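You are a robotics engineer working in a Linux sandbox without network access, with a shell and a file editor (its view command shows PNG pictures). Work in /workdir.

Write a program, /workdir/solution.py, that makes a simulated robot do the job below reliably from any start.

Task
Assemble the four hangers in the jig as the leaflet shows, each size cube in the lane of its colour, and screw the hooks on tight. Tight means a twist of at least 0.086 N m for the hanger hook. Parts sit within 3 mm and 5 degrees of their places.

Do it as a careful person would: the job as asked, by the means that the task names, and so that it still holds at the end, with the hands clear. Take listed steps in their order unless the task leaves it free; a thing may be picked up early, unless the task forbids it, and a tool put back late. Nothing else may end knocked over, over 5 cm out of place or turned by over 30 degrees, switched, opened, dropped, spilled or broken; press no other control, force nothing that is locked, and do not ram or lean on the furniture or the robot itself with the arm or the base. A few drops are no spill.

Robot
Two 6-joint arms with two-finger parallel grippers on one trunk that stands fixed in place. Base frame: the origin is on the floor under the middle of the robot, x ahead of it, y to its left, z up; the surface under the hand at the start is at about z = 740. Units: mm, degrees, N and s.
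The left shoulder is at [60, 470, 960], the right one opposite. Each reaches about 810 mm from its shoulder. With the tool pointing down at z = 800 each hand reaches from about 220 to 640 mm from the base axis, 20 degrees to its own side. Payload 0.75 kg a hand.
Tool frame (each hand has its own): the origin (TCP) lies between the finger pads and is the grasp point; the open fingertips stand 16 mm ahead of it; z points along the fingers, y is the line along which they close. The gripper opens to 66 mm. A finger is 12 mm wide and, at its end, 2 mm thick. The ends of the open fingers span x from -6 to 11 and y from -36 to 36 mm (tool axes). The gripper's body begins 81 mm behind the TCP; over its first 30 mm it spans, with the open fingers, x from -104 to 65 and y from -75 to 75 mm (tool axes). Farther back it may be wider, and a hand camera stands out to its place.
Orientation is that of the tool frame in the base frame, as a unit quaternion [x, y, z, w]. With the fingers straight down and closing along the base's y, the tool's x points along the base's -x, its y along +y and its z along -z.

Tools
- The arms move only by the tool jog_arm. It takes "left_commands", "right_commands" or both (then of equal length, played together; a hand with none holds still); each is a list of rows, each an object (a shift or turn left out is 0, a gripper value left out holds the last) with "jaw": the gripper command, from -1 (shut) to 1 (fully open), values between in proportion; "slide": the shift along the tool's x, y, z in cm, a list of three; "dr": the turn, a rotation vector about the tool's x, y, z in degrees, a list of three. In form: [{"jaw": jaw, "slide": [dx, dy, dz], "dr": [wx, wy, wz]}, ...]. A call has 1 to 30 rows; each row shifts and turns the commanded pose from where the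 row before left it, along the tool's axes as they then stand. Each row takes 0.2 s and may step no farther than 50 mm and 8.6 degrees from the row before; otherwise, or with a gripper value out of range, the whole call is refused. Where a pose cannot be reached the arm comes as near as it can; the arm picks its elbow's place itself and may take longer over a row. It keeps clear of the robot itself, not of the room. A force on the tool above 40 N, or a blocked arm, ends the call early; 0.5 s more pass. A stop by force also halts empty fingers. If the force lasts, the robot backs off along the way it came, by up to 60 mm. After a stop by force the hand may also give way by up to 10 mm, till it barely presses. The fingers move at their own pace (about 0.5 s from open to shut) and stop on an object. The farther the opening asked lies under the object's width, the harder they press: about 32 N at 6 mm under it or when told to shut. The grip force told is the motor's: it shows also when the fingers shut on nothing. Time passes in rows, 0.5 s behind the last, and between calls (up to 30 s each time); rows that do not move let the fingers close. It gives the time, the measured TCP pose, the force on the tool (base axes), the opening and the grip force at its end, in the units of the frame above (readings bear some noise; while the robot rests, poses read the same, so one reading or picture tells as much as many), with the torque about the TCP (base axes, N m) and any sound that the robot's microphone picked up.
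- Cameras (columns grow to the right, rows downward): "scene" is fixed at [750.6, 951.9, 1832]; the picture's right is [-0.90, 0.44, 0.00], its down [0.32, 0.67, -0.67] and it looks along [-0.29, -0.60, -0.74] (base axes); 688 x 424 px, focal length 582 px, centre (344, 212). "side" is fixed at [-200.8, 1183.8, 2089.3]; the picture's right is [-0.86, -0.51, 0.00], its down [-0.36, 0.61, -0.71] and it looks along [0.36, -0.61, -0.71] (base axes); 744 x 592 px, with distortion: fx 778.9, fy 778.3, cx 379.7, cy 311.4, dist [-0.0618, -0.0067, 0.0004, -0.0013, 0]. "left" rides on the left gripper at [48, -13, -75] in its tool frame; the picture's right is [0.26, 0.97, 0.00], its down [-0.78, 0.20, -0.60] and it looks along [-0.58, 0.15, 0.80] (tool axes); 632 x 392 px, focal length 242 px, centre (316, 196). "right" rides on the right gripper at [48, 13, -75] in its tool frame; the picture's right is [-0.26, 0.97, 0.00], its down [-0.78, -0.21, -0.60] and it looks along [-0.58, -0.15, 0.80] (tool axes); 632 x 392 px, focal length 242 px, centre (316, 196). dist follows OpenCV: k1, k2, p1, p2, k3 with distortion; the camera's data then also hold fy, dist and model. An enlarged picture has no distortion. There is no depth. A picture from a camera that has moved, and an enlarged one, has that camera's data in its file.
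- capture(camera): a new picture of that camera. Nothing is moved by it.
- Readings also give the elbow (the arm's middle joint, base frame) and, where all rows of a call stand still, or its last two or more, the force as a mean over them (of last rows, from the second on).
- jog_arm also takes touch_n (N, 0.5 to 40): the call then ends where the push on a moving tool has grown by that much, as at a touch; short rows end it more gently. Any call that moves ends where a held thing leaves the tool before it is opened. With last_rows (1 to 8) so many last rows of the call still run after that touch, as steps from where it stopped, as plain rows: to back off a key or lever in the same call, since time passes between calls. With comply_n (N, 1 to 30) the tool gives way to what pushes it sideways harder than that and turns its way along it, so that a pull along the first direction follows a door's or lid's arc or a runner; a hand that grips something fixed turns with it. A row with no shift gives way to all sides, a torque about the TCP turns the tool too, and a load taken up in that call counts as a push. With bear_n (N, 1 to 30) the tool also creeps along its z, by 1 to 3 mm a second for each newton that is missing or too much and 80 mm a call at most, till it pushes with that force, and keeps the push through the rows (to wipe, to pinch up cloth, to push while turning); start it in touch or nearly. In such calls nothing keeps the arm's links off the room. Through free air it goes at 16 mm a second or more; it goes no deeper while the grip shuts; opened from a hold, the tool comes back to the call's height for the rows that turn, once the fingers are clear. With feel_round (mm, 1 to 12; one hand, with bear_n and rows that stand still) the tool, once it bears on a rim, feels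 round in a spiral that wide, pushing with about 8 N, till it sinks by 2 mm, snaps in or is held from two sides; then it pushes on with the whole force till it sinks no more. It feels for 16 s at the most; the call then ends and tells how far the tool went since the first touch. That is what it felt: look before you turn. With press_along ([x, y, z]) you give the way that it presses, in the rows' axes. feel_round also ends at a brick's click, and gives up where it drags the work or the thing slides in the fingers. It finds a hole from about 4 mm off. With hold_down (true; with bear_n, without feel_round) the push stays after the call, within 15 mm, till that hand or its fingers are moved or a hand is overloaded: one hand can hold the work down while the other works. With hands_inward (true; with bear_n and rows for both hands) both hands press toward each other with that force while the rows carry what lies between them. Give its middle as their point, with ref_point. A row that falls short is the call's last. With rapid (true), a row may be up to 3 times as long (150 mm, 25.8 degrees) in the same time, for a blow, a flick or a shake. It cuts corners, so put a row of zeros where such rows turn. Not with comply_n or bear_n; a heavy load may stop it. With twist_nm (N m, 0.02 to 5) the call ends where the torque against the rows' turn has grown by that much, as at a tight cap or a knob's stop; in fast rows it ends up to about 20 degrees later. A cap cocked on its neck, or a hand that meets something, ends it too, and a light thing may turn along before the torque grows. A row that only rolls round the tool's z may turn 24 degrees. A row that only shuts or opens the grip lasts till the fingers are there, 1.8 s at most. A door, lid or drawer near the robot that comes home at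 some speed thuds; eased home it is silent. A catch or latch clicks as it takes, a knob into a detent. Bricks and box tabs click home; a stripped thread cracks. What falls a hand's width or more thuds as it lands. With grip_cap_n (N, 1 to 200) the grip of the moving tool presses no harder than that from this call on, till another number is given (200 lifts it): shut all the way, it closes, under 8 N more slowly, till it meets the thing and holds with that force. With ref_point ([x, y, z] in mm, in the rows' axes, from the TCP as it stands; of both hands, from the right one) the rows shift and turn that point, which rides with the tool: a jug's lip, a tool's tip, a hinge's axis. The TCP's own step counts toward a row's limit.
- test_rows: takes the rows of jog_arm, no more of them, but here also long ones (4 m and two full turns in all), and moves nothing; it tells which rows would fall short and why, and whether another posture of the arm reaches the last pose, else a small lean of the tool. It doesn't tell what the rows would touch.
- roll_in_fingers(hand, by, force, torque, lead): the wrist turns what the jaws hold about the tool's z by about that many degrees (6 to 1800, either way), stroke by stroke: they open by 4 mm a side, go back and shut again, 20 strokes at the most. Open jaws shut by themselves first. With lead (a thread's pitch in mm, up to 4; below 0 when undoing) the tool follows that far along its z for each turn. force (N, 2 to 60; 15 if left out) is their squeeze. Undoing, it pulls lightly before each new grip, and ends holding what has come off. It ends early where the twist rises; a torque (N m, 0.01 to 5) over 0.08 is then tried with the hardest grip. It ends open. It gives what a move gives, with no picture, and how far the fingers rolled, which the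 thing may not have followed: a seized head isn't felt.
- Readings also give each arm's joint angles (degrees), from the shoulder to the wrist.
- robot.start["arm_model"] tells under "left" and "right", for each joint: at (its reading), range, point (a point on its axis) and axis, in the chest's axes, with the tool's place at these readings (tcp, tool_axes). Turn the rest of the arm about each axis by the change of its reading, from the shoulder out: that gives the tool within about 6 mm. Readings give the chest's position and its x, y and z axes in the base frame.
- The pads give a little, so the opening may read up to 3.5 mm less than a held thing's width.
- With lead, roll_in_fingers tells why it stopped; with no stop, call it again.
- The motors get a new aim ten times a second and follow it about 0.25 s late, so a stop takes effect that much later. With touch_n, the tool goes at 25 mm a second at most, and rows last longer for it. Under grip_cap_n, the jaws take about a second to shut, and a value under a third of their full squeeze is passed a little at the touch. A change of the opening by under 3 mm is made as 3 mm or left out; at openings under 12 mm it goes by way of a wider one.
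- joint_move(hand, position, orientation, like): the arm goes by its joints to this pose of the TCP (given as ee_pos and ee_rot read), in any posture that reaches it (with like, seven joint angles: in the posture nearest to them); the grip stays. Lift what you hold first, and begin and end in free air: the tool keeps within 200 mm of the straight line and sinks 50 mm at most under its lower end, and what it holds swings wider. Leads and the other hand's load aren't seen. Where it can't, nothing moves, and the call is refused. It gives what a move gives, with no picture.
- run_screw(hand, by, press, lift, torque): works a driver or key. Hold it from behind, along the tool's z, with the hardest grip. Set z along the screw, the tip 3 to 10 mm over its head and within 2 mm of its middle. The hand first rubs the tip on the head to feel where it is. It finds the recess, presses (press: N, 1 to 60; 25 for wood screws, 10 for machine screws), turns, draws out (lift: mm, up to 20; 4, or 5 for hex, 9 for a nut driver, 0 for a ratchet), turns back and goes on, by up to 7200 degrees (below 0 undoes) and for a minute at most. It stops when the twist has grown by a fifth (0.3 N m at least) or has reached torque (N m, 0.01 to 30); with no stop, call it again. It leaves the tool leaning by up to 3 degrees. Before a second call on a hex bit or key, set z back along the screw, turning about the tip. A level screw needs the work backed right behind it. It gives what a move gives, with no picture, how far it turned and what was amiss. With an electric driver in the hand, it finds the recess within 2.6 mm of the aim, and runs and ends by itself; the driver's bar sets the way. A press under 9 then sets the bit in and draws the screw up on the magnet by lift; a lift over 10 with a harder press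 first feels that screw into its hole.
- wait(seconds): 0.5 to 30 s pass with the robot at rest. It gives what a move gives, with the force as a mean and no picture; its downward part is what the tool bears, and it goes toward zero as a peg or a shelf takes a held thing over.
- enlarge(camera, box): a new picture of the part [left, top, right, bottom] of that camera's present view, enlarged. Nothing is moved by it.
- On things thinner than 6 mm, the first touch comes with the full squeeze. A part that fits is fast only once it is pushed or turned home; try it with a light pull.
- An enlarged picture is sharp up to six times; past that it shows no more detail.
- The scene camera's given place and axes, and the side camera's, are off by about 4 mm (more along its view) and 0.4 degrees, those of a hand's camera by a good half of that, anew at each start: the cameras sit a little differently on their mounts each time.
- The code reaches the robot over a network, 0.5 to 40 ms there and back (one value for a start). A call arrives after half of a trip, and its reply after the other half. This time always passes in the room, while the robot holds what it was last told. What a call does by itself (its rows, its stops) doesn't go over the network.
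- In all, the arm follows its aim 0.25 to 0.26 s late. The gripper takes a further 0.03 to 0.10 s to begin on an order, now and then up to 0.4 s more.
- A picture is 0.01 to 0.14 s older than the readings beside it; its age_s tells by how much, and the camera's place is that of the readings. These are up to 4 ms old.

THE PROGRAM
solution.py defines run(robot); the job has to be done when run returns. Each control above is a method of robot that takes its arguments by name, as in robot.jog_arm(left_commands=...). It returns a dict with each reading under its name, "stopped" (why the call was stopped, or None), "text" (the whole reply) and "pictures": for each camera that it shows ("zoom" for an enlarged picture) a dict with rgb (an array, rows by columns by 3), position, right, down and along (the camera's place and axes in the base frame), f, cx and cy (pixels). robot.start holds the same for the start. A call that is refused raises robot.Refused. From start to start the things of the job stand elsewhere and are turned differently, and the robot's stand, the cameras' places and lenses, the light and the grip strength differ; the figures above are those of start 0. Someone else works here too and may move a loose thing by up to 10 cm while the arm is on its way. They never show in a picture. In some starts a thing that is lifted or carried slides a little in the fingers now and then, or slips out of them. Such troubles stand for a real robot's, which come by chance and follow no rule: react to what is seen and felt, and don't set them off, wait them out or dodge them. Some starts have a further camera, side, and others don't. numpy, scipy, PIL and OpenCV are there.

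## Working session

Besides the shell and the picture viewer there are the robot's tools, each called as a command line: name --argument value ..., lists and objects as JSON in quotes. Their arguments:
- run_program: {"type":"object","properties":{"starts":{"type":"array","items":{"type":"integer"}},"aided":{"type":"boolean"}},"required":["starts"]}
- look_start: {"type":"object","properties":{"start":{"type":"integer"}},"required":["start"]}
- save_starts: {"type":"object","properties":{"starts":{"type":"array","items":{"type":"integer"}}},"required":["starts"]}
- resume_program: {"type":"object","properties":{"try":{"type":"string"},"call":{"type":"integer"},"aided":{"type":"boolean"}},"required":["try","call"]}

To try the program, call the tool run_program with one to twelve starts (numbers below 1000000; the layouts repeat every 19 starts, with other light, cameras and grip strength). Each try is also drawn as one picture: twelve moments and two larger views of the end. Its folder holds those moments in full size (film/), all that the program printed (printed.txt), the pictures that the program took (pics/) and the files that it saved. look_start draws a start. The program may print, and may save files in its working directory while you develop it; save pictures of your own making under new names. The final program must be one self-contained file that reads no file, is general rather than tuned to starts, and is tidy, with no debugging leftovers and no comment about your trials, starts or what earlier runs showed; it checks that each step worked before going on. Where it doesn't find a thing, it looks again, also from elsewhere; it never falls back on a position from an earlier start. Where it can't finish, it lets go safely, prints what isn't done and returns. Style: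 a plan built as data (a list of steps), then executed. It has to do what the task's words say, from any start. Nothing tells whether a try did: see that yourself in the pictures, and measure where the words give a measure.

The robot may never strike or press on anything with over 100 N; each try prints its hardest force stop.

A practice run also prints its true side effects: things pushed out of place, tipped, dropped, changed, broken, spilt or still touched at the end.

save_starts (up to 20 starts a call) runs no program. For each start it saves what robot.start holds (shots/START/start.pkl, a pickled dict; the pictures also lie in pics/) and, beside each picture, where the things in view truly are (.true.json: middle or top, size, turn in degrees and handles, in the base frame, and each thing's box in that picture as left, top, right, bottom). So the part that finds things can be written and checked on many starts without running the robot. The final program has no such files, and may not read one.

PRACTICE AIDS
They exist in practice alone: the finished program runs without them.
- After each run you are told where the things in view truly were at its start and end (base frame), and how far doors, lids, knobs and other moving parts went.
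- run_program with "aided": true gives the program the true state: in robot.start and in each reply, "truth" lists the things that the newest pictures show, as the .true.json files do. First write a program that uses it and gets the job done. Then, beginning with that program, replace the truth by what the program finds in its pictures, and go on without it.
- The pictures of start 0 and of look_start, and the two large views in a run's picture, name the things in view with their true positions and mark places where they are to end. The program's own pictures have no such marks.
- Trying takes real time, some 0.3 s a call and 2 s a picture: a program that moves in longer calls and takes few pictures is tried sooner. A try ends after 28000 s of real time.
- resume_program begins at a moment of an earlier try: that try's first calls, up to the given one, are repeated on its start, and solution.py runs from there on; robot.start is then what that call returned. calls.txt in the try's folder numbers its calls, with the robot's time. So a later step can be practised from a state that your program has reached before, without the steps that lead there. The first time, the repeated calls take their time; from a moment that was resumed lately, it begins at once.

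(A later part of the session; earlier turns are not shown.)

```bash
cd /workdir; cat src/10_geom.py src/15_shapes.py
```

```text
import math
from dataclasses import dataclass
from functools import lru_cache
from itertools import islice, product

import cv2
import numpy as np
from scipy.optimize import least_squares
from scipy.spatial.transform import Rotation

RAD = math.pi / 180
UP = np.array([0.0, 0.0, 1.0])


class Trouble(Exception):
    """A step did not work out; it may be tried again."""


# ---------------------------------------------------------------- geometry

def rot_x(a):
    c, s = math.cos(a), math.sin(a)
    return np.array([[1, 0, 0], [0, c, -s], [0, s, c]])


def rot_y(a):
    c, s = math.cos(a), math.sin(a)
    return np.array([[c, 0, s], [0, 1, 0], [-s, 0, c]])


def rot_z(a):
    c, s = math.cos(a), math.sin(a)
    return np.array([[c, -s, 0], [s, c, 0], [0, 0, 1]])


def rot_of(vector):
    return cv2.Rodrigues(np.asarray(vector, float))[0]


def rotvec(R):
    return Rotation.from_matrix(R).as_rotvec()


def pose(R=None, p=(0, 0, 0)):
    T = np.eye(4)
    if R is not None:
        T[:3, :3] = R
    T[:3, 3] = p
    return T


def flat_pose(p, yaw):
    return pose(rot_z(yaw), p)


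def inv(T):
    return pose(T[:3, :3].T, -T[:3, :3].T @ T[:3, 3])


def apply(T, points):
    return np.asarray(points, float) @ T[:3, :3].T + T[:3, 3]


def shifted(T, d):
    """T moved by d, in the axes of the frame that T is given in."""
    return pose(T[:3, :3], T[:3, 3] + d)


def raised(T, dz):
    return shifted(T, dz * UP)


def nudged(T, x):
    """T moved by x[:3] and turned by x[3:] about its own origin, in its own axes."""
    return T @ pose(rot_of(x[3:6]), x[:3])


def turned_about(T, point, angle):
    """T turned about the vertical through the point."""
    R = rot_z(angle)
    return pose(R, point - R @ point) @ T


def between(A, B, s):
    turn = rotvec(A[:3, :3].T @ B[:3, :3])
    return pose(A[:3, :3] @ rot_of(s * turn), (1 - s) * A[:3, 3] + s * B[:3, 3])


def gap(A, B):
    """Distance and angle between two poses."""
    return np.linalg.norm(A[:3, 3] - B[:3, 3]), np.linalg.norm(rotvec(A[:3, :3].T @ B[:3, :3]))


def yaw_of(T):
    return math.atan2(T[1, 0], T[0, 0])


def wrap(a, period=2 * math.pi):
    return (a + period / 2) % period - period / 2


def unit(v):
    return v / (np.linalg.norm(v, axis=-1, keepdims=True) + 1e-12)


def swing(a, b):
    """The least rotation that takes direction a to direction b."""
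    return rot_of(unit(np.cross(a, b)) * math.acos(np.clip(unit(a) @ unit(b), -1, 1)))


def ramp(value, low, high):
    return np.clip((value - low) / (high - low), 0, 1)


def spins(count):
    return [pose(rot_z(2 * math.pi * k / count)) for k in range(count)]


def degrees(first, last, step):
    return np.arange(first, last + 0.1, step) * RAD


def hand_axes(heading, tilt, roll=0.0):
    """Fingers down, then tilted to point towards the heading. The camera is on the low side."""
    return rot_z(heading) @ rot_y(math.pi - tilt) @ rot_z(roll)


def slopes(function, x):
    here = function(x)
    return np.array([function(x + d) - here for d in np.eye(len(x)) * 1e-6]).T / 1e-6


def camera_pose(picture):
    axes = np.array([picture['right'], picture['down'], picture['along']]).T
    return pose(Rotation.from_matrix(axes).as_matrix(), picture['position'])


def eased(steps):
    """Shares of a way, for a move of about that many full steps that starts and ends gently."""
    count = 1 + int(1.5 * steps)
    return (1 - np.cos(np.arange(1, count + 1) * math.pi / count)) / 2


# ---------------------------------------------------------------- shapes

COLOURS = ('red', 'yellow', 'green', 'blue')
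LANES = dict(zip(COLOURS, (-105.0, -35.0, 35.0, 105.0)))    # across the jig; its y runs along the lanes
SIZES = dict(zip(COLOURS, ('2Y', '4Y', '6Y', '8Y')))
LABELS = np.array([[-119.8, -59.25, 0], [-49.75, -59.6, 0], [20.35, -58.85, 0], [90.4, -58.75, 0]])
TABLE_Z, TRAY_Z, FLOOR_Z = 740.0, 752.0, 766.2
BLOCK_TOP = 24.0        # this and the next heights are above the jig's floor
BAR_TOP, YOKE_TOP, CUBE_TOP, STUD_TOP = 12.0, 70.0, 86.0, 94.0
LOOP_TOP, THREAD, PITCH = 73.0, 4.5, 0.8        # of a hook: the middle of its topmost wire, how far it screws down


@dataclass
class Piece:
    """A convex piece of a thing: the hull of its corners, padded by a radius."""
    corners: np.ndarray
    radius: float = 0.0
    paint: str = ''

    def moved(self, T):
        return Piece(apply(T, self.corners), self.radius, self.paint)


def box(x, y, z, radius=0.0, paint=''):
    corners = np.array([[a, b, c] for a in x for b in y for c in z], float)
    return Piece(corners - radius * np.sign(corners - corners.mean(0)), radius, paint)


def rod(a, b, radius, paint='chrome'):
    return Piece(np.array([a, b], float), radius, paint)


def ring(radius, z, sides=24):
    a = np.arange(sides) * 2 * math.pi / sides
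    return np.c_[radius * np.cos(a), radius * np.sin(a), np.full(sides, z)]


def yoke_pieces():
    stations = np.array([[0, 34, 58], [13, 32.3, 58], [30, 30, 54], [52, 20.2, 44.2], [75, 10, 34], [97.5, 0, 24],
                         [121, 0, 13.5], [125, 0, 9]])      # along it, underside, top
    return [Piece(np.array([[x, side * s[0], z] for x in (-7, 7) for s in pair for z in s[1:]]), 0, 'wood')
            for side in (-1, 1) for pair in zip(stations, stations[1:])] + [Piece(ring(3.2, 58), 0, 'hole')]


def cube_pieces(colour=''):
    return [box((-8, 8), (-8, 8), (-8, 8), 1.45, colour), Piece(ring(3.2, 8), 0, 'hole'), Piece(ring(3.2, -8)[::-1], 0, 'hole')]


def hook_pieces():
    loop = [(20.4 * math.cos(a), 0, 52.3 + 20.4 * math.sin(a)) for a in (35.3 * np.arange(8) - 56) * RAD]
    wire = [(0, 0, 18), (0, 0, 27.4)] + loop
    return ([Piece(np.r_[ring(6.5, 0), ring(6.5, 14.8)], 0, 'chrome'), Piece(np.r_[ring(6.5, 14.8), ring(3, 18)], 0, 'cone')]
            + [rod(a, b, 1.83) for a, b in zip(wire, wire[1:])])


def bench_pieces():
    """The table, the tray with its racks, the leaflet and the bin, from the middle of the bars' rack."""
    racks = [box((-102, 102), (y + 103 * side, y + 135 * side), (TRAY_Z, TRAY_Z + 14))
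             for y in (0, -606) for side in (-1, 1)]
    leaflet = [box((x, 330), (-590, -125), (TABLE_Z, z)) for x, z in ((104, 754), (120, 790), (140, 850), (180, 920), (230, 1010))]
    return [box((-212, 103), (-744, 138), (TABLE_Z - 20, TRAY_Z)), box((-258, 700), (-950, 600), (0, TABLE_Z)),
            box((-10, 400), (-950, -768), (TABLE_Z, 812)), box((-258, 700), (-1000, -945), (0, 1500))] + racks + leaflet


def jig_pieces():
    gaps = [-124.5] + [x + d for x in LANES.values() for d in (-7.5, 7.5)] + [124.5]
    ends = [box(x, y, (0, BLOCK_TOP)) for side in (-1, 1)
            for x, y in [((-124.5, 124.5), (127 * side, 134 * side))]
            + [(pair, (104 * side, 126 * side)) for pair in zip(gaps[::2], gaps[1::2])]]
    return [box((-128, 128), (-135, 135), (TRAY_Z - FLOOR_Z, 0))] + ends


# A part's origin is on its axis, at its foot; a cube's is in its middle.
SHAPES = {
    'bar': [box((-7, 7), (y - 29, y + 29), (0, BAR_TOP), 2.2, 'wood') for y in np.linspace(-96, 96, 5)]
           + [rod((0, 0, BAR_TOP), (0, 0, STUD_TOP - 10), 2.5),
              Piece(np.r_[ring(2.5, STUD_TOP - 10), ring(2.5, STUD_TOP)], 0, 'thread')],
    'yoke': yoke_pieces(),
    'cube': cube_pieces(),
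    'hook': hook_pieces(),
    'jig': jig_pieces(),
    'bench': bench_pieces(),
}
PATCHES = [box((x - 21, x + 21), (30, 90), (0,), 0, colour) for colour, x in LANES.items()]


def grid(x, y, z, spacing):
    axes = [np.linspace(*span, 2 + int((span[1] - span[0]) / spacing)) for span in (x, y, z)]
    points = np.stack(np.meshgrid(*axes), -1).reshape(-1, 3)
    return points[((points == points.min(0)) | (points == points.max(0))).any(1)]


def finger_section(back):
    """A finger's extent along the tool's x, and outward from the pad's tip, that far behind its end."""
    return (max(-3 - 0.35 * back, -28), min(7.5 + 0.28 * back, 28)), (0.1 * back, min(2 + 0.42 * back, 27))


def finger_pieces(opening):
    backs = (0, 2, 4, 7, 10, 14, 19, 25, 32, 40, 50, 62, 75)
    slices = [(finger_section(b)[0], (0.1 * a, finger_section(b)[1][1]), (16 - b, 16 - a)) for a, b in zip(backs, backs[1:])]
    return [box(x, side * (opening / 2 + np.array(y)), z) for side in (-1, 1)
            for x, y, z in slices + [((-28, 24), (7, 48), (-80, -50))]]


@lru_cache(None)
def hand_points(opening):
    """Points on the fingers and on the body of a hand, in the tool frame."""
    fingers = [(x, side * (opening / 2 + y), 16 - back) for side in (-1, 1)
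               for back in (0, 4, 9, 15, 22, 30, 40, 52, 64, 76, 88)
               for x in np.linspace(*finger_section(back)[0], 3 + back // 12) for y in finger_section(back)[1]]
    return np.r_[fingers, HAND_BODY]


HAND_BODY = np.r_[grid((-24, 26), (-78, 78), (-114, -79), 17), grid((28, 67), (-25, 25), (-96, -72), 14),
                  grid((-106, -40), (-24, 24), (-135, -79), 24), grid((-38, 38), (-34, 34), (-235, -130), 26)]


@lru_cache(None)
def part_points(kind):
    """Points on a part, in its own frame."""
    points = []
    for piece in SHAPES[kind]:
        low, high = piece.corners.min(0) - piece.radius, piece.corners.max(0) + piece.radius
        points.append(piece.corners if kind in ('yoke', 'hook') else grid(*zip(low, high), 16))
    return np.unique(np.concatenate(points), axis=0)


@dataclass(eq=False)
class Thing:
    kind: str
    pose: np.ndarray
    colour: str = ''
    pieces: list = None

    def __post_init__(self):
        self.pieces = self.pieces or (cube_pieces(self.colour) if self.colour else SHAPES[self.kind])

    @property
    def place(self):
        return self.pose[:3, 3]


class Obstacles:
    """The boxes round the pieces of some things."""

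    def __init__(self, things):
        found = [(thing.pose, piece.corners.min(0) - piece.radius, piece.corners.max(0) + piece.radius)
                 for thing in things for piece in thing.pieces]
        self.axes = np.array([T[:3, :3] for T, _, _ in found])
        self.middles = np.array([apply(T, (low + high) / 2) for T, low, high in found])
        self.halves = np.array([(high - low) / 2 for _, low, high in found])

    def local(self, points, chosen=slice(None)):
        return (points[None] - self.middles[chosen, None]) @ self.axes[chosen]

    def distances(self, points, enough=40.0):
        """How far each point is from the nearest box; below zero if it is inside."""
        low, high = points.min(0) - enough, points.max(0) + enough
        spans = np.einsum('bij,bj->bi', abs(self.axes), self.halves)
        near = ((self.middles + spans > low) & (self.middles - spans < high)).all(1)
        beyond = abs(self.local(points, near)) - self.halves[near, None]
        return (np.linalg.norm(np.maximum(beyond, 0), axis=2) + np.minimum(beyond.max(2), 0)).min(0, initial=enough)

    def clearance(self, points, enough=40.0):
        return self.distances(points, enough).min()

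    def hide(self, eye, points):
        """Which of the points cannot be seen from the eye."""
        start = self.local(eye[None])
        way = self.local(points) - start + 1e-9
        a, b = (-self.halves[:, None] - start) / way, (self.halves[:, None] - start) / way
        enter, leave = np.minimum(a, b).max(2), np.maximum(a, b).min(2)
        return ((enter < leave) & (leave > 0) & (enter < 1 - 2 / np.linalg.norm(way, axis=2))).any(0)
```

```bash
cd /workdir; cat src/20_arm.py src/30_sight.py
```

```text
# ---------------------------------------------------------------- the arms

class Arm:
    """One arm. Joint vectors are readings; poses are true ones, as far as the arm is calibrated."""

    JOINTS = [0, 1, 3, 4, 5, 6]
    LEAST_KNEE = 24 * RAD
    LEAST_WRIST = 12 * RAD

    def __init__(self, robot, side):
        self.robot, self.side = robot, side
        model = robot.start['arm_model'][side]
        points = np.array(model['point'])[self.JOINTS]
        upper = points[2] - points[1]
        self.sense = model['axis'][0][2]
        self.shoulder = points[1] + np.round(robot.start['chest position'])
        self.upper = np.linalg.norm(upper)
        self.bend = math.atan2((rot_z(self.sense * model['at'][0] * RAD).T @ upper)[0], upper[2]) - model['at'][1] * RAD
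        self.fore = np.linalg.norm(points[4] - points[2])
        self.hand = np.linalg.norm(model['tcp'] - points[4])
        self.limits = np.array(model['range'])[self.JOINTS] * RAD + np.array([5, -5]) * RAD
        self.limits[1, 1] += 3.5 * RAD
        self.limits[2, 0], self.limits[4, 0] = self.LEAST_KNEE, self.LEAST_WRIST
        self.errors = np.zeros(15)      # of the joints' zeros (6), the shoulder's place (3), the camera's mount (6)
        self.note(robot.start)
        self.whole_view = robot.start['pictures'][side]
        self.mount = inv(self.links(self.q)[2]) @ camera_pose(self.whole_view)
        self.aim = self.q - self.slack(self.q)[0]       # what the motors were last told
        self.wish = self.q.copy()                       # where that was meant to bring the joints
        self.drift = np.zeros(6)
        self.load = None                                # the part in the fingers
        self.grasp = self.hold = np.eye(4)              # its pose in the tool frame: when it was taken, and now

    def links(self, q):
        """Elbow, wrist and tool pose of the ideal arm."""
        base = rot_z(self.sense * q[0])
        elbow = self.shoulder + base @ rot_y(q[1] + self.bend)[:, 2] * self.upper
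        fore = base @ rot_y(q[1] + q[2])
        wrist = elbow + fore[:, 2] * self.fore
        R = fore @ rot_z(self.sense * q[3]) @ rot_y(q[4]) @ rot_z(self.sense * q[5])
        return elbow, wrist, pose(R, wrist + R[:, 2] * self.hand)

    def tool(self, q, errors=None):
        errors = self.errors if errors is None else errors
        return shifted(self.links(q + errors[:6])[2], errors[6:9])

    @property
    def tcp(self):
        return self.tool(self.q)

    @property
    def lens(self):
        """The hand camera's pose in the tool frame."""
        return nudged(self.mount, self.errors[9:])

    def joints(self, T):
        """The readings at which the tool truly has this pose, or None if it is out of range."""
        w = T[:3, 3] - T[:3, 2] * self.hand - self.shoulder - self.errors[6:9]
        c = (w @ w - self.upper ** 2 - self.fore ** 2) / (2 * self.upper * self.fore)
        if abs(c) > 1:
            return None
        knee, heading = math.acos(c), math.atan2(w[1], w[0])
        lift = (math.atan2(math.hypot(w[0], w[1]), w[2])
                - math.atan2(self.fore * math.sin(knee), self.upper + self.fore * c))
        M = (rot_z(heading) @ rot_y(lift + knee)).T @ T[:3, :3]
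        q = np.array([self.sense * heading, lift - self.bend, knee + self.bend,
                      self.sense * math.atan2(M[1, 2], M[0, 2]), math.acos(min(1.0, M[2, 2])),
                      self.sense * math.atan2(M[2, 1], -M[2, 0])]) - self.errors[:6]
        return q if np.all((q > self.limits[:, 0]) & (q < self.limits[:, 1])) else None

    def posture(self, T):
        q = self.joints(T)
        if q is None:
            raise Trouble(f'the {self.side} arm does not reach')
        return q

    def bearing(self, point):
        return math.atan2(point[1] - self.shoulder[1], point[0] - self.shoulder[0])

    def slack(self, q):
        """How far the joints sag from their aim, and how far friction makes them trail it."""
        lever = math.sin(q[1] + self.bend) + 0.6 * math.sin(q[1] + q[2])
        return (np.array([0, lever, 0.35, 0, 0.1, 0]) * RAD,
                np.array([0.17, 0.25 + 0.52 * lever, 0.38, 0.05, 0.08, 0]) * RAD)

    def note(self, reply):
        """Takes in a reply. The rounded joint angles are sharpened with the tool's and the elbow's readings."""
        read = {key[len(self.side) + 1:]: value for key, value in reply.items() if key.startswith(self.side)}
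        rough = np.array(read['joint angles'])[self.JOINTS] * RAD
        axes = Rotation.from_quat(read['ee_rot']).as_matrix()

        def misfit(q):
            elbow, _, T = self.links(q)
            return np.r_[(q - rough) / (0.04 * RAD), (T[:3, 3] - read['ee_pos']) / 0.06,
                         (elbow - read['elbow']) / 0.15, rotvec(axes.T @ T[:3, :3]) / (0.05 * RAD)]

        self.q = rough - np.linalg.lstsq(slopes(misfit, rough), misfit(rough), rcond=None)[0]
        self.opening = read['finger_gap']
        self.force, self.moment = np.array(read['ft_force']), np.array(read['moment'])

    def rows(self, path):
        """Rows that take the joints along the path, with sag and friction allowed for."""
        rows = []
        for q in path:
            sag, friction = self.slack(q)
            aim = q - sag + friction * np.clip((q - self.wish) / (0.04 * RAD), -1, 1) - self.drift
            length, angle = gap(self.links(self.aim)[2], self.links(aim)[2])
            for step in np.linspace(self.aim, aim, 2 + int(max(length / 45, angle / (8 * RAD))))[1:]:
                move = inv(self.links(self.aim)[2]) @ self.links(step)[2]
                rows.append({'slide': (move[:3, 3] / 10).tolist(), 'dr': (rotvec(move[:3, :3]) / RAD).tolist()})
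                self.aim = step
            self.wish = np.array(q)
        return rows

    def play(self, rows, **options):
        for first in range(0, len(rows), 30):
            reply = self.robot.jog_arm(**{self.side + '_commands': rows[first:first + 30]}, **options)
            self.note(reply)
            if reply['stopped']:
                self.aim, self.wish = self.q - self.slack(self.q)[0], self.q.copy()
                raise Trouble(f"the {self.side} arm was stopped: {reply['stopped']}")

    def follow(self, path, learn=0.0, rest=0):
        """Moves along the path. In free air, a share of the miss is learnt for the next move."""
        self.wish = self.q.copy()
        self.play(self.rows(path) + [{}] * rest)
        self.drift += learn * (self.q - self.wish)

    def straight(self, start, goal, step=10.0):
        length, angle = gap(start, goal)
        return [self.posture(between(start, goal, share)) for share in eased(max(length / step, angle / (5 * RAD)))]

    def glide(self, goal, step=10.0, learn=0.0, rest=0):
        self.follow(self.straight(self.tcp, goal, step), learn, rest)

    def settle(self, goal, within=0.6, point=(0, 0, 0)):
        """Homes in on the goal, in free air, till a point of the tool frame is that near its place sideways."""
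        for _ in range(4):
            self.glide(goal, learn=0.3)
            miss = apply(self.tcp, point) - apply(goal, point)
            if np.linalg.norm(miss[:2]) < within and abs(miss[2]) < 2 * within:
                break

    def spin(self, angles, **options):
        """Rolls the last joint alone, by one angle a row. Tells whether it got there without a stop."""
        reply = self.robot.jog_arm(**{self.side + '_commands': [{'dr': [0, 0, a / RAD]} for a in angles]}, **options)
        self.note(reply)
        self.aim[5] += self.sense * sum(angles)
        if reply['stopped']:
            self.aim = self.q - self.slack(self.q)[0]
        return not reply['stopped']

    @property
    def twist(self):
        """The torque against a roll that does up a screw."""
        return -self.moment @ self.tcp[:3, 2]

    def jaws(self, opening, **options):
        self.play([{'jaw': float(np.clip(opening / 33 - 1, -1, 1))}], **options)

    def lifted(self, q, rise):
        """The joints for a hand that much higher, drawn in as far as the reach demands."""
        T = raised(self.tool(q), rise)
        inward = -rot_z(self.bearing(T[:3, 3] - T[:3, 2] * self.hand))[:, 0]
        options = (self.joints(shifted(T, back * inward)) for back in range(0, 200, 10))
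        return next((option for option in options if option is not None), None)

    def strain(self, q):
        """How awkward a posture is: zero in mid range, growing towards the limits and the stretched arm."""
        room = np.minimum(q - self.limits[:, 0], self.limits[:, 1] - q) / RAD
        return float((np.maximum(1 - room / [10, 12, 24, 50, 20, 25], 0) ** 2).sum())

    def points(self, T, opening=None, hold=None, kind=None):
        """Points on the hand at pose T, and on what it holds."""
        if hold is None and opening is None and self.load:
            hold, kind = self.hold, self.load.kind
        points = hand_points(round(self.opening if opening is None else opening))
        return apply(T, points if hold is None else np.r_[points, apply(hold, part_points(kind))])

    def reset_aim(self):
        """Tells the motors their aim outright, which rows alone cannot. Only in free air."""
        self.aim, self.drift = self.q - self.slack(self.q)[0], np.zeros(6)
        T = self.links(self.aim)[2]
        self.note(self.robot.joint_move(hand=self.side, position=T[:3, 3].tolist(),
                                        orientation=Rotation.from_matrix(T[:3, :3]).as_quat().tolist()))


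# ---------------------------------------------------------------- pictures

class View:
    """A picture with the true pose of its camera, and the fingers that stand in it."""

    def __init__(self, picture, T, fingers=None):
        self.rgb = np.asarray(picture['rgb'], np.float32)
        self.f, self.centre = picture['f'], np.array([picture['cx'], picture['cy']]) - 0.5
        self.size = np.array(self.rgb.shape[1::-1])
        self.pose, self.fingers = T, fingers
        self.layers = {}

    @property
    def eye(self):
        return self.pose[:3, 3]

    def depth(self, points):
        return (points - self.eye) @ self.pose[:3, 2]

    def project(self, points):
        seen = (points - self.eye) @ self.pose[:3, :3]
        return seen[..., :2] / np.maximum(seen[..., 2:], 1) * self.f + self.centre

    def rays(self, pixels):
        flat = (np.asarray(pixels, float) - self.centre) / self.f
        return np.concatenate([flat, np.ones_like(flat[..., :1])], -1) @ self.pose[:3, :3].T

    def shows(self, pixels, border=0):
        return ((pixels > border) & (pixels < self.size - 1 - border)).all(-1)

    def hit(self, pixels, z):
        """Where the pixels' rays meet the level plane at height z."""
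        rays = self.rays(pixels)
        return self.eye + rays * ((z - self.eye[2]) / np.minimum(rays[..., 2:], -1e-3))

    def layer(self, name, make):
        if name not in self.layers:
            self.layers[name] = make()
        return self.layers[name]

    def blurred(self, sigma):
        return self.layer(sigma, lambda: cv2.GaussianBlur(self.rgb, (0, 0), sigma))

    def tint(self, paint):
        return self.layer(paint, lambda: tint(self.blurred(0.7), paint))


def look(arm, target=None, span=None):
    """A picture by the arm's camera; with a target, enlarged to show span (mm) round it."""
    picture, whole = None, arm.whole_view
    if target is not None:
        seen = apply(inv(arm.tcp @ arm.lens), target)
        size = np.array(whole['rgb'].shape[1::-1])
        half = size / 2 * np.clip(span * whole['f'] / max(seen[2], 1) / size[1], 1 / 6, 1)
        middle = np.clip(seen[:2] / max(seen[2], 1) * whole['f'] + [whole['cx'], whole['cy']], half, size - half)
        if half[0] < 0.45 * size[0]:
            frame = np.r_[middle - half, middle + half].tolist()
            picture = arm.robot.enlarge(camera=arm.side, box=frame)['pictures']['zoom']
    picture = picture or arm.robot.capture(camera=arm.side)['pictures'][arm.side]
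    fingers = Thing('fingers', arm.tcp, pieces=finger_pieces(arm.opening + 1.5 * bool(arm.load)))
    return View(picture, arm.tcp @ arm.lens, fingers)


def tint(rgb, colour):
    """How strongly the pixels lean to a colour: about 0.4 or more for the colour itself, about 0 for all else."""
    r, g, b = np.moveaxis(rgb, -1, 0)
    lean = {'red': lambda: np.minimum(r - g, r - 2.5 * g + 1.5 * b),
            'yellow': lambda: np.minimum(r - b, g - b - 1.3 * (r - g)),
            'green': lambda: g - np.maximum(r, b),
            'blue': lambda: b - np.maximum(r, g)}[colour]()
    return np.maximum(lean, 0) / (rgb.max(-1) + 30)


def likeness(rgb, paint):
    """From 0 to 1: how much the pixels look like pale wood, or like one of the colours."""
    if paint in COLOURS:
        return ramp(tint(rgb, paint), 0.08, 0.28)
    r, g, b = np.moveaxis(rgb, -1, 0)
    hue = ramp((g - b) / (r + 25), 0.05, 0.14) * ramp((g - b) / (np.maximum(r - b, 0) + 6), 0.33, 0.48) * ramp(r - g, -12, -2)
    return np.maximum(hue, 0.7 * ramp(np.minimum(r, g), 235, 250))


def shades(rgb):
    """Brightness and colour, on scales on which a clear edge is a step of about one."""
    r, g, b = np.moveaxis(np.log(rgb + 14), -1, 0)
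    return np.stack([(r + g + b) * 0.8, (r - g) * 5, (g - b) * 5], -1)


def sample(image, pixels):
    flat = pixels.reshape(len(pixels), -1, 2).astype(np.float32)
    return cv2.remap(image, flat[..., 0], flat[..., 1], cv2.INTER_LINEAR).reshape(pixels.shape[:-1] + image.shape[2:])


# ---------------------------------------------------------------- fitting shapes to pictures

STEPS = 6       # kept as candidates for each point of an outline


def outline(view, pieces, T, spacing=4.0):
    """Points on the outline of the pieces (in their frame), its outward normals in the picture, and their paints."""
    eye = apply(inv(T), view.eye)
    rims = []
    for piece in pieces:
        world, first = apply(T, piece.corners), piece.corners[:3]
        if view.depth(world).min() < 15 or (
                piece.paint == 'hole' and unit(np.cross(*np.diff(first, axis=0))) @ unit(eye - first[0]) < 0.2):
            continue
        pixels = view.project(world)
        order = cv2.convexHull(pixels.astype(np.float32), returnPoints=False)[:, 0]
        a, b = piece.corners[order], piece.corners[np.roll(order, -1)]
        along = pixels[np.roll(order, -1)] - pixels[order]
        lengths = np.linalg.norm(along, axis=1)
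        ends = np.cumsum(lengths)
        marks = np.arange(spacing / 2, ends[-1], spacing)
        k = np.searchsorted(ends, marks)
        outward = unit(np.cross(b - eye, a - eye))
        points = b[k] + ((ends[k] - marks) / lengths[k])[:, None] * (a[k] - b[k]) + piece.radius * outward[k]
        shown = view.shows(view.project(apply(T, points)), 4)
        rims.append((piece, outward, points[shown], unit(along[k][shown, ::-1] * (1, -1)), outward[k][shown]))
    found = [(np.zeros((0, 3)), np.zeros((0, 2)), np.zeros(0, str))]
    for piece, _, points, normals, away in rims:
        probes = points - eye + away * np.linalg.norm(points - eye, axis=1, keepdims=True) * 1.5 / view.f
        free = np.ones(len(points), bool)
        for other, outward, *_ in rims:
            if other is not piece and other.paint == piece.paint and len(outward) > 2:
                free &= (probes @ outward.T).max(1, initial=-math.inf) > other.radius
        found.append((points[free], normals[free], np.full(free.sum(), piece.paint)))
    return [np.concatenate(column) for column in zip(*found)]


def steps_across(view, pixels, normals, paints, reach):
    """The best few steps in the picture along each normal, within reach (pixels): their offsets and strengths."""
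    stride = float(np.clip(round(np.median(reach) / 25), 1, 3))
    count = math.ceil(min(reach.max() / stride, 70)) + 8
    offsets = np.arange(-count, count + 1) * stride
    lines = pixels[:, None] + offsets[:, None] * normals[:, None]
    sideways = 1.5 * stride * normals[:, None, ::-1] * (1, -1)
    rgb = sum(sample(view.blurred(0.6 * stride), lines + k * sideways) for k in (-1, 0, 1)) / 3
    shade = shades(rgb)
    jump = np.linalg.norm(np.roll(shade, 1, 1) - np.roll(shade, -1, 1), axis=2)
    strength = jump ** 2 / (jump ** 2 + 0.2 ** 2)
    within, without = np.roll(rgb, 3, 1), np.roll(rgb, -3, 1)
    for paint in set(paints):
        rows = paints == paint
        if paint == 'wood' or paint in COLOURS:
            strength[rows] *= 0.1 + 0.9 * likeness(within[rows], paint) * (1 - 0.7 * likeness(without[rows], paint))
        elif paint == 'hole':
            strength[rows] *= 1.5 * ramp(shades(without[rows])[..., 0] - shades(within[rows])[..., 0], 0, 1)
        elif paint != 'cone':
            beyond = np.max([np.roll(jump[rows], -k, 1) for k in (4, 5, 6, 7)], axis=0)
            strength[rows] *= 1 - 0.75 * ramp(beyond / (jump[rows] + 0.1), 0.3, 1)
    before, after = np.roll(jump, 1, 1), np.roll(jump, -1, 1)
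    strength *= (jump > before) & (jump >= after) & (abs(offsets) <= np.minimum(reach, offsets[-9])[:, None]) & view.shows(lines, 3)
    offsets = offsets + stride * np.clip(0.5 * (after - before) / (2 * jump - before - after + 1e-6), -0.5, 0.5)
    best = np.argsort(-strength, axis=1)[:, :STEPS]
    return np.take_along_axis(offsets, best, 1), np.take_along_axis(strength, best, 1)


@dataclass
class Sight:
    """A view, the pose at which a thing is expected in it, and what may stand in front of the thing."""
    view: View
    pose: np.ndarray
    screens: tuple = ()

    def evidence(self, pieces, x, doubt):
        """For each point of the outline: how it moves with a nudge, where it is found, how surely, and how sharply."""
        view, T = self.view, nudged(self.pose, x)
        points, normals, paints = outline(view, pieces, T)
        shown = ~Obstacles([view.fingers, *self.screens]).hide(view.eye, apply(T, points))
        points, normals, paints = points[shown], normals[shown], paints[shown]
        if not len(points):
            return np.zeros((0, 6)), np.zeros((0, STEPS)), np.zeros((0, STEPS)), np.zeros(0)
        J = slopes(lambda y: (view.project(apply(nudged(self.pose, y), points)) * normals).sum(1), x)
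        sharp = np.maximum(0.6, 0.11 * view.f / view.depth(apply(T, points)))
        reach = 2.5 * np.sqrt(((J @ doubt) * J).sum(1)) + 3 * sharp
        offsets, strengths = steps_across(view, view.project(apply(T, points)), normals, paints, reach)
        return J, offsets + (J @ x)[:, None], strengths, sharp


@dataclass
class Fit:
    nudge: np.ndarray       # of the expected pose
    weight: np.ndarray      # its inverse covariance, from the pictures alone
    agreeing: float         # points of the outline that were found
    sought: int
    score: float            # how likely the fit is, on a log scale, for each point sought

    @property
    def share(self):
        return self.agreeing / max(self.sought, 1)


def track(sights, pieces, spread, tries=48):
    """Fits the pieces to their outlines in the sights. The spread (mm, degrees; own axes) tells how far off they may be."""
    spread = np.array(spread) * [1, 1, 1, RAD, RAD, RAD]
    prior, doubt, x = np.diag(spread ** -2.0), np.diag(spread ** 2), np.zeros(6)
    draws = np.random.default_rng(0).normal(size=(tries, 6))
    draws[0] = 0
    for shrink, count in ((0.09, tries), (0.1, tries // 3), (1, 1)):
        J, found, strengths, sharp = map(np.concatenate, zip(*[sight.evidence(pieces, x, doubt) for sight in sights]))
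        if len(J) < 8:
            return Fit(np.zeros(6), np.zeros((6, 6)), 0, len(J), -math.inf)
        xs = x + draws[:count] @ np.linalg.cholesky(doubt).T
        wide = np.sqrt(((J @ doubt) * J).sum(1))
        products = (J[:, :, None] * J[:, None]).reshape(-1, 36)
        for share in np.r_[0.4 * 0.75 ** np.arange(9), 0, 0, 0]:
            scale = np.hypot(sharp, share * wide)
            near = strengths * np.exp(-0.5 * ((found - (xs @ J.T)[..., None]) / scale[:, None]) ** 2)
            total = near.sum(2) + 0.12
            trust = near / (total * 4 * scale ** 2)[..., None]
            weights = (trust.sum(2) @ products).reshape(-1, 6, 6)
            xs = np.linalg.solve(weights + prior, ((trust * found).sum(2) @ J)[..., None])[..., 0]
        scores = np.log(total).sum(1) - 2 * ((xs @ prior) * xs).sum(1)
        best = np.argmax(scores)
        x, doubt = xs[best], doubt * shrink
    return Fit(x, weights[best], float((1 - 0.12 / total[best]).sum()), len(J), scores[best] / len(J))


def blobs(view, colour, z):
    """Middle and area, on the level plane at z, of each whole blob of a colour."""
    masks = [(view.tint(colour) > level).astype(np.uint8) for level in (0.18, 0.27, 0.36, 0.45)]
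    found = []
    for contour in [c for mask in masks for c in cv2.findContours(mask, cv2.RETR_EXTERNAL, cv2.CHAIN_APPROX_NONE)[0]]:
        if len(contour) >= 8 and view.shows(contour[:, 0], 1).all():
            moments = cv2.moments(view.hit(cv2.convexHull(contour)[:, 0], z)[:, :2].astype(np.float32))
            if moments['m00'] > 1:
                found.append((np.array([moments['m10'] / moments['m00'], moments['m01'] / moments['m00'], z]),
                              moments['m00']))
    return found
```

```bash
cd /workdir; cat src/35_find.py src/40_calib.py src/50_cell.py
```

```text
# ---------------------------------------------------------------- finding things in pictures

def spot_jig(view):
    """The jig's rough pose, from its row of colour patches; None if fewer than three show."""
    spots = [(LANES[colour], middle) for colour in COLOURS for middle, area in blobs(view, colour, FLOOR_Z)
             if 1200 < area < 4500]
    best = []
    for (lane_a, a), (lane_b, b) in product(spots, spots):
        if lane_b > lane_a and 0.8 < np.linalg.norm(b - a) / (lane_b - lane_a) < 1.25:
            row = sorted({lane: p for lane, p in spots
                          if np.linalg.norm(a + (b - a) * (lane - lane_a) / (lane_b - lane_a) - p) < 15}.items())
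            best = max(best, row, key=len)
    if len(best) < 3:
        return None
    across = best[-1][1] - best[0][1]
    R = rot_z(math.atan2(across[1], across[0]))
    return pose(R, np.mean([p - R @ (lane, 60, 0) for lane, p in best], axis=0))


class LabelSight(Sight):
    """A sight of the jig in which the middles of its white labels count."""

    def middle(self, T, label):
        for half in ((12, 16), (8.5, 13), (8.5, 13)):
            spots = label + np.stack(np.meshgrid(*[np.arange(-h, h + 0.1, 0.4) for h in half], [0]), -1)[:, :, 0]
            pixels = self.view.project(apply(T, spots))
            rgb = sample(self.view.rgb, pixels)
            white = np.maximum(rgb[..., 2] - 1.15 * np.percentile(rgb[..., 2], 45) - 3, 0) * (spots[..., 0] > -127.5)
            label = (spots * white[..., None]).sum((0, 1)) / white.sum() if white.sum() > 1 else label
        extent = np.sqrt(((spots - label) ** 2 * white[..., None]).sum((0, 1)) / max(white.sum(), 1))
        whole = (self.view.shows(pixels, 1).all() and 2.8 < extent[0] < 4.3 and 4.6 < extent[1] < 6.2
                 and (rgb[..., 0] < 0.55 * np.median(rgb[..., 0])).mean() < 0.003)
        return label if whole else None

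    def evidence(self, pieces, x, doubt):
        T = nudged(self.pose, x)
        pairs = [(label, seen) for label in LABELS if (seen := self.middle(T, label)) is not None] * 8
        labels, seen = np.reshape(pairs, (-1, 2, 3)).transpose(1, 0, 2)
        J = slopes(lambda y: self.view.project(apply(nudged(self.pose, y), labels)).ravel(), x)
        found = (self.view.project(apply(T, seen)) - self.view.project(apply(T, labels))).ravel() + J @ x
        return J, np.outer(found, np.ones(STEPS)), np.full((len(J), STEPS), 1 / STEPS), np.full(len(J), 0.6)


def measure_empty_jig(view):
    """The pose of the empty jig and the fit that gave it, in a view whose own pose may be some degrees off."""
    T = spot_jig(view)
    if T is None:
        return None
    for kinds, spread in (((Sight,), (6, 6, 12, 4, 4, 3)), ((Sight, LabelSight), (3, 3, 4, 2, 2, 1))):
        blocks = [Thing('jig', T, pieces=SHAPES['jig'][1:])]
        fit = track([kind(view, T, blocks) for kind in kinds], PATCHES, spread)
        T = nudged(T, fit.nudge)
    return (T, fit) if fit.agreeing > 50 and fit.share > 0.5 else None


def skeleton(corners, spacing):
    """Points along a line through the corners, and its direction at each."""
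    corners = np.array(corners, float)
    found = [(a + share * (b - a), unit(b - a)) for a, b in zip(corners, corners[1:])
             for count in [max(1, round(np.linalg.norm(b - a) / spacing))] for share in (np.arange(count) + 0.5) / count]
    return np.array(found).transpose(1, 0, 2)


# The middle line of a part, how far beside it the ground shows, points just within and past its ends, and a point on its axis.
ENDS = [(0, y, 10) for y in (-116, 116, -134, 134)]
SKELETONS = {
    'bar': (skeleton([(0, -110, 6), (0, 110, 6)], 20), 15, ENDS, 6),
    'yoke': (skeleton([(0, -110, 12), (0, -30, 43), (0, 30, 43), (0, 110, 12)], 20), 19, ENDS, 43),
    'hook': (skeleton([piece.corners[0] for piece in SHAPES['hook'][2:]] + [SHAPES['hook'][-1].corners[1]], 10), 7, [], 17),
}


def presence(view, kind, points):
    """How much the picture looks like that kind of part at the points; below zero where they are not in sight."""
    def make():
        if kind == 'hook':
            grey = shades(view.blurred(0.6))[..., 0]
            found = ramp(cv2.morphologyEx(grey, cv2.MORPH_GRADIENT, np.ones((3, 3))), 0.1, 0.45)
        else:
            found = likeness(view.blurred(0.8), 'wood')
        found = cv2.GaussianBlur(found, (0, 0), 0.8)
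        for piece in view.fingers.pieces:
            cv2.fillConvexPoly(found, cv2.convexHull(view.project(apply(view.fingers.pose, piece.corners)).astype(np.int32)), -1)
        found[[0, -1]] = found[:, [0, -1]] = -1
        return found

    pixels = np.clip(view.project(points) + 0.5, 0, view.size - 1).astype(int)
    return view.layer((kind == 'hook', 'presence'), make)[pixels[..., 1], pixels[..., 0]]


def scan(views, kind, places):
    """Poses at which the pictures may show a part of that kind standing on one of the places, the likeliest first."""
    (line, directions), beside, ends, height = SKELETONS[kind]
    spots = places[:, None] + np.r_[[height * UP], ring(1.6 * beside, height, 8)]
    places = places[np.any([(found[:, 0] > 0.3) & (found[:, 1:].mean(1) < 0.7)
                            for found in (presence(view, kind, spots) for view in views)], axis=0)]
    yaws, scores = degrees(0, 345, 15) if kind == 'hook' else degrees(-90, 85, 5), []
    for R in map(rot_z, yaws):
        points = places[:, None] + np.r_[line, np.reshape(ends, (-1, 3))] @ R.T
        middles = points[:, :len(line)]
        total, count = np.full(points.shape[:2], 0.06), np.full(points.shape[:2], 0.2)
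        for view in views:
            aside = beside * unit(np.cross(directions @ R.T, middles - view.eye))
            value, left, right = (presence(view, kind, where) for where in (points, middles + aside, middles - aside))
            seen = value >= 0
            seen[:, :len(line)] &= np.minimum(left, right) >= 0
            total += seen * np.c_[value[:, :len(line)] * (1 - np.maximum(left, right)), value[:, len(line):][:, :2],
                                  1 - value[:, len(line) + 2:]]
            count += seen
        along, at_ends = np.split(total / count, [len(line)], axis=1)
        scores.append(along.mean(1) * ramp(at_ends, 0.2, 0.55).prod(1))
    best, turn = np.max(scores, axis=0), np.argmax(scores, axis=0)
    while best.max(initial=0) > (0.36 if kind == 'hook' else 0.5):
        index = best.argmax()
        yield flat_pose(places[index], yaws[turn[index]])
        best[np.linalg.norm(places - places[index], axis=1) < 12] = 0


@lru_cache(None)
def face_pattern(text, ink):
    """The middle of a cube's face, at four pixels a millimetre: its label, or its hole if there is no text."""
    pattern = np.zeros((54, 54), np.float32)
    for glyph, (left, right) in zip(text, ((2, 24), (26, 52))):
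        drawn = cv2.putText(np.zeros((80, 80), np.uint8), glyph, (10, 65), cv2.FONT_HERSHEY_SIMPLEX, 2, 255, 8)
        x, y, width, height = cv2.boundingRect(drawn)
        pattern[13:42, left:right] = cv2.resize(drawn[y:y + height, x:x + width], (right - left, 29), interpolation=cv2.INTER_AREA)
    return cv2.GaussianBlur(ink * (pattern if text else cv2.circle(pattern, (27, 27), 13, 255, -1)), (0, 0), 1.2)


def face_score(view, T, colour):
    """How well the picture shows the holes of a cube at this pose, and its labels upright."""
    faces = ([(A, face_pattern(SIZES[colour], -1 if colour == 'yellow' else 1), np.min) for A in spins(4)]
             + [(pose(rot_y(side * 90 * RAD)), face_pattern('', -1), np.max) for side in (-1, 1)])
    marks = np.stack(np.meshgrid([8], np.linspace(-8, 8, 65), np.linspace(8, -8, 65)), -1)[:, 0].transpose(1, 0, 2)
    score = 0.0
    for A, pattern, channel in faces:
        points = apply(T @ A, marks)
        facing, pixels = unit(view.eye - points[32, 32]) @ (T @ A)[:3, 0], view.project(points)
        if (facing > 0.25 and view.shows(pixels, 1).all()
                and not Obstacles([view.fingers]).hide(view.eye, points[8::24, 8::24].reshape(-1, 3)).any()):
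            rgb = sample(view.rgb, pixels)
            score += facing * cv2.matchTemplate(rgb.max(2) if colour == 'yellow' else channel(rgb, axis=2), pattern, cv2.TM_CCOEFF_NORMED).max()
    return score


def way_up(view, T, colour):
    """Of the poses that give a cube the same outline as T, the one that its faces show; in doubt T itself."""
    ways = [np.eye(4), pose(rot_x(math.pi))] + [A @ pose(rot_x(90 * RAD)) for A in spins(4)]
    return T @ max(ways, key=lambda A: face_score(view, T @ A, colour) + 0.06 * (A is ways[0]))


def measure_cube(view, colour, place, screens):
    """The pose of the cube that stands near the place, in plain view; or None."""
    if Obstacles([view.fingers]).hide(view.eye, place + ring(14, 0, 8)).any():
        return None
    starts = [flat_pose(place, yaw) for yaw in degrees(0, 60, 30)]
    fits = [(T, track([Sight(view, T, screens)], cube_pieces(colour)[:1], (4, 4, 1.5, 0.3, 0.3, 12), 24)) for T in starts]
    T, fit = max(fits, key=lambda pair: pair[1].agreeing)
    return way_up(view, nudged(T, fit.nudge), colour) if fit.agreeing > 12 and fit.share > 0.55 else None


# ---------------------------------------------------------------- calibration

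ERROR_SPREAD = np.r_[np.full(6, 3 * RAD), 2, 2, 10, np.full(3, 2.5), np.full(3, 0.25 * RAD)]


@dataclass
class Sighting:
    """Where the jig stood before a hand's camera at some joint readings."""
    arm: Arm
    q: np.ndarray
    jig: np.ndarray
    whitening: np.ndarray

    def misfit(self, errors, jig):
        miss = inv(self.arm.tool(self.q, errors) @ nudged(self.arm.mount, errors[9:]) @ self.jig) @ jig
        return self.whitening @ np.r_[miss[:3, 3], rotvec(miss[:3, :3])]


def sighting(arm, view, jig, fit):
    floor = np.diag(np.r_[np.full(3, 0.3), np.full(3, 0.04 * RAD)] ** 2)
    whitening = np.linalg.cholesky(np.linalg.inv(np.linalg.inv(fit.weight) + floor)).T
    return Sighting(arm, arm.q.copy(), inv(view.pose) @ jig, whitening)


def adjust(sightings, jig):
    """Fits the arms' errors and the jig's place to the sightings. Gives the jig's pose and each sighting's misfit."""
    arms = list(dict.fromkeys(s.arm for s in sightings))

    def unpack(x):
        return dict(zip(arms, x[3:].reshape(-1, 15) * ERROR_SPREAD)), flat_pose((x[0], x[1], FLOOR_Z), x[2] * RAD)

    def misfit(x):
        errors, T = unpack(x)
        return np.concatenate([s.misfit(errors[s.arm], T) for s in sightings] + [x[3:]])

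    start = np.concatenate([jig[:2, 3], [yaw_of(jig) / RAD]] + [arm.errors / ERROR_SPREAD for arm in arms])
    result = least_squares(misfit, start, loss='soft_l1', f_scale=2.5, max_nfev=40)
    errors, jig = unpack(result.x)
    for arm in arms:
        arm.errors = errors[arm]
    return jig, np.linalg.norm(result.fun[:6 * len(sightings)].reshape(-1, 6), axis=1)


def viewpoints(arm, target, headings, slants, rolls, distances):
    """The postures from which the arm's camera sees the target, in the part of its picture that the fingers leave free.

    Angles are in degrees: headings count from the shoulder's bearing, slants from straight down."""
    for heading, slant, roll, distance in product(headings, slants, rolls, distances):
        R = rot_z(arm.bearing(target) + heading * RAD) @ rot_y(math.pi - slant * RAD) @ rot_z((roll + 90) * RAD)
        q = arm.joints(pose(R @ rot_x(-14 * RAD), target - distance * R[:, 2]) @ inv(arm.lens))
        if q is not None:
            yield q


# ---------------------------------------------------------------- the workplace

def fixture(T, *pieces):
    return Thing('fixture', T, pieces=list(pieces))


class Cell:
    """What is known of the workplace, and moves that keep clear of it."""

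    def __init__(self, robot):
        self.robot = robot
        self.left, self.right = self.arms = [Arm(robot, 'left'), Arm(robot, 'right')]
        self.things = [fixture(np.eye(4), box((0, 1200), (-900, 900), (0, TABLE_Z)),
                               box((-200, 182), (-610, 610), (0, 838)))]
        self.unknown = fixture(np.eye(4), box((0, 1200), (-900, 900), (0, 850)), box((660, 1200), (-420, 220), (0, 1000)))
        self.things.append(self.unknown)
        self.jig = self.bench = None

    def ground(self, places):
        """The places, set down on the table, the tray or the jig's floor."""
        heights = np.full(len(places), TABLE_Z if self.bench else TRAY_Z)
        for thing, top in ((self.bench, TRAY_Z), (self.jig, FLOOR_Z)):
            if thing:
                corners, local = thing.pieces[0].corners, apply(inv(thing.pose), places)
                heights[((local > corners.min(0)) & (local < corners.max(0)))[:, :2].all(1)] = top
        return np.c_[places[:, :2], heights]

    def rested(self, part):
        """The part's pose, with its lowest point on the ground."""
        return raised(part.pose, self.ground(part.place[None])[0, 2] - apply(part.pose, part_points(part.kind))[:, 2].min())

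    def other(self, arm):
        return self.right if arm is self.left else self.left

    def scenery(self, *but):
        return Obstacles([thing for thing in self.things if thing not in but])

    def obstacles(self, arm, *but):
        """Everything that the arm may hit, the other hand included."""
        other = self.other(arm)
        hand = fixture(other.tcp, box((-30, 30), (-60, 60), (-80, 16)), box((-106, 67), (-78, 78), (-240, -72)))
        return Obstacles([thing for thing in self.things if thing is not arm.load and thing not in but] + [hand])

    def route(self, arm, goal):
        """The lowest way to the goal that keeps clear of everything, as joint vectors."""
        room = self.obstacles(arm)
        ends = [arm.tcp, arm.tool(goal)]
        tight = [room.clearance(arm.points(T)) for T in ends]
        for rise in (0, 30, 60, 100, 150, 200, 250, 310):
            top = min(T[2, 3] for T in ends) + rise
            via = [q if top <= T[2, 3] else arm.lifted(q, top - T[2, 3]) for q, T in zip((arm.q, goal), ends)]
            if any(q is None for q in via):
                continue
            path = []
            for a, b in zip([arm.q] + via, via + [goal]):
                if a is not b:
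                    length, angle = gap(arm.tool(a), arm.tool(b))
                    path += [a + share * (b - a) for share in eased(max(length / 36, angle / (7 * RAD), abs(b - a).max() / (9 * RAD)))]
            checks = [arm.tool(q) for pair in zip([arm.q] + path, path) for q in (sum(pair) / 2, pair[1])]
            if all(room.clearance(arm.points(T)) > min([26] + [0.8 * c - 1 + 0.2 * gap(T, end)[0] for c, end in zip(tight, ends)])
                   for T in checks):
                return path
        raise Trouble(f'no clear way for the {arm.side} arm')

    def travel(self, arm, goal):
        path = self.route(arm, goal)
        arm.drift[:] = 0
        arm.follow(path, rest=2)

    def park(self, arm):
        side = np.sign(arm.shoulder[1])
        T = pose(hand_axes(0, 0), (arm.shoulder[0] + 260, arm.shoulder[1] - 30 * side, 1030))
        if gap(arm.tcp, T)[0] > 20:
            self.travel(arm, arm.posture(T))

    def make_room(self, arm):
        self.park(self.other(arm))

    def free_views(self, arm, postures, margin=30):
        room = self.obstacles(arm)
        return [q for q in postures if arm.strain(q) < 0.7 and room.clearance(arm.points(arm.tool(q))) > margin]

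    def find_jig(self, arm):
        """Looks round from above till the empty jig is seen."""
        for heading, reach in product((50, 35, 65), (470, 380)):
            R = hand_axes(-np.sign(arm.shoulder[1]) * heading * RAD, 10 * RAD)
            self.travel(arm, arm.joints(pose(R, (arm.shoulder + reach * unit(-R[:, 0] * (1, 1, 0))) * (1, 1, 0) + 990 * UP)))
            view = look(arm)
            found = measure_empty_jig(view)
            if found:
                return sighting(arm, view, *found), found[0]
        raise Trouble('the jig is not to be seen')

    def calibrate(self):
        """Finds the jig, and from pictures of it how the hands truly stand at given readings."""
        self.jig = self.jig or Thing('jig', np.eye(4))
        sightings = []
        for arm in self.arms:
            self.park(arm)
            arm.reset_aim()
        for arm in reversed(self.arms):
            first, rough = self.find_jig(arm)
            own = [first]
            jig = adjust(own, rough)[0]
            options = self.free_views(arm, viewpoints(arm, apply(jig, (0, 25, 0)), (-40, -20, 0, 20, 40), (10, 22, 34, 46),
                                                      (-50, -25, 0, 25, 50), (240, 310)), 25)
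            visited = [arm.q]
            while len(own) < 8 and len(visited) < 15:
                spread = np.array([min(np.linalg.norm(q - old) for old in visited) for q in options])
                near = np.array([np.linalg.norm(q - arm.q) for q in options])
                visited.append(options[int(np.argmax(spread - 0.35 * near))])
                self.travel(arm, visited[-1])
                view = look(arm)
                found = measure_empty_jig(view)
                if found:
                    own.append(sighting(arm, view, *found))
                    jig = adjust(own, jig)[0]
            self.park(arm)
            sightings += own
        self.jig.pose, misfits = adjust(sightings, jig)
        log('misfits', misfits.round(1))
        self.things.append(self.jig)
```

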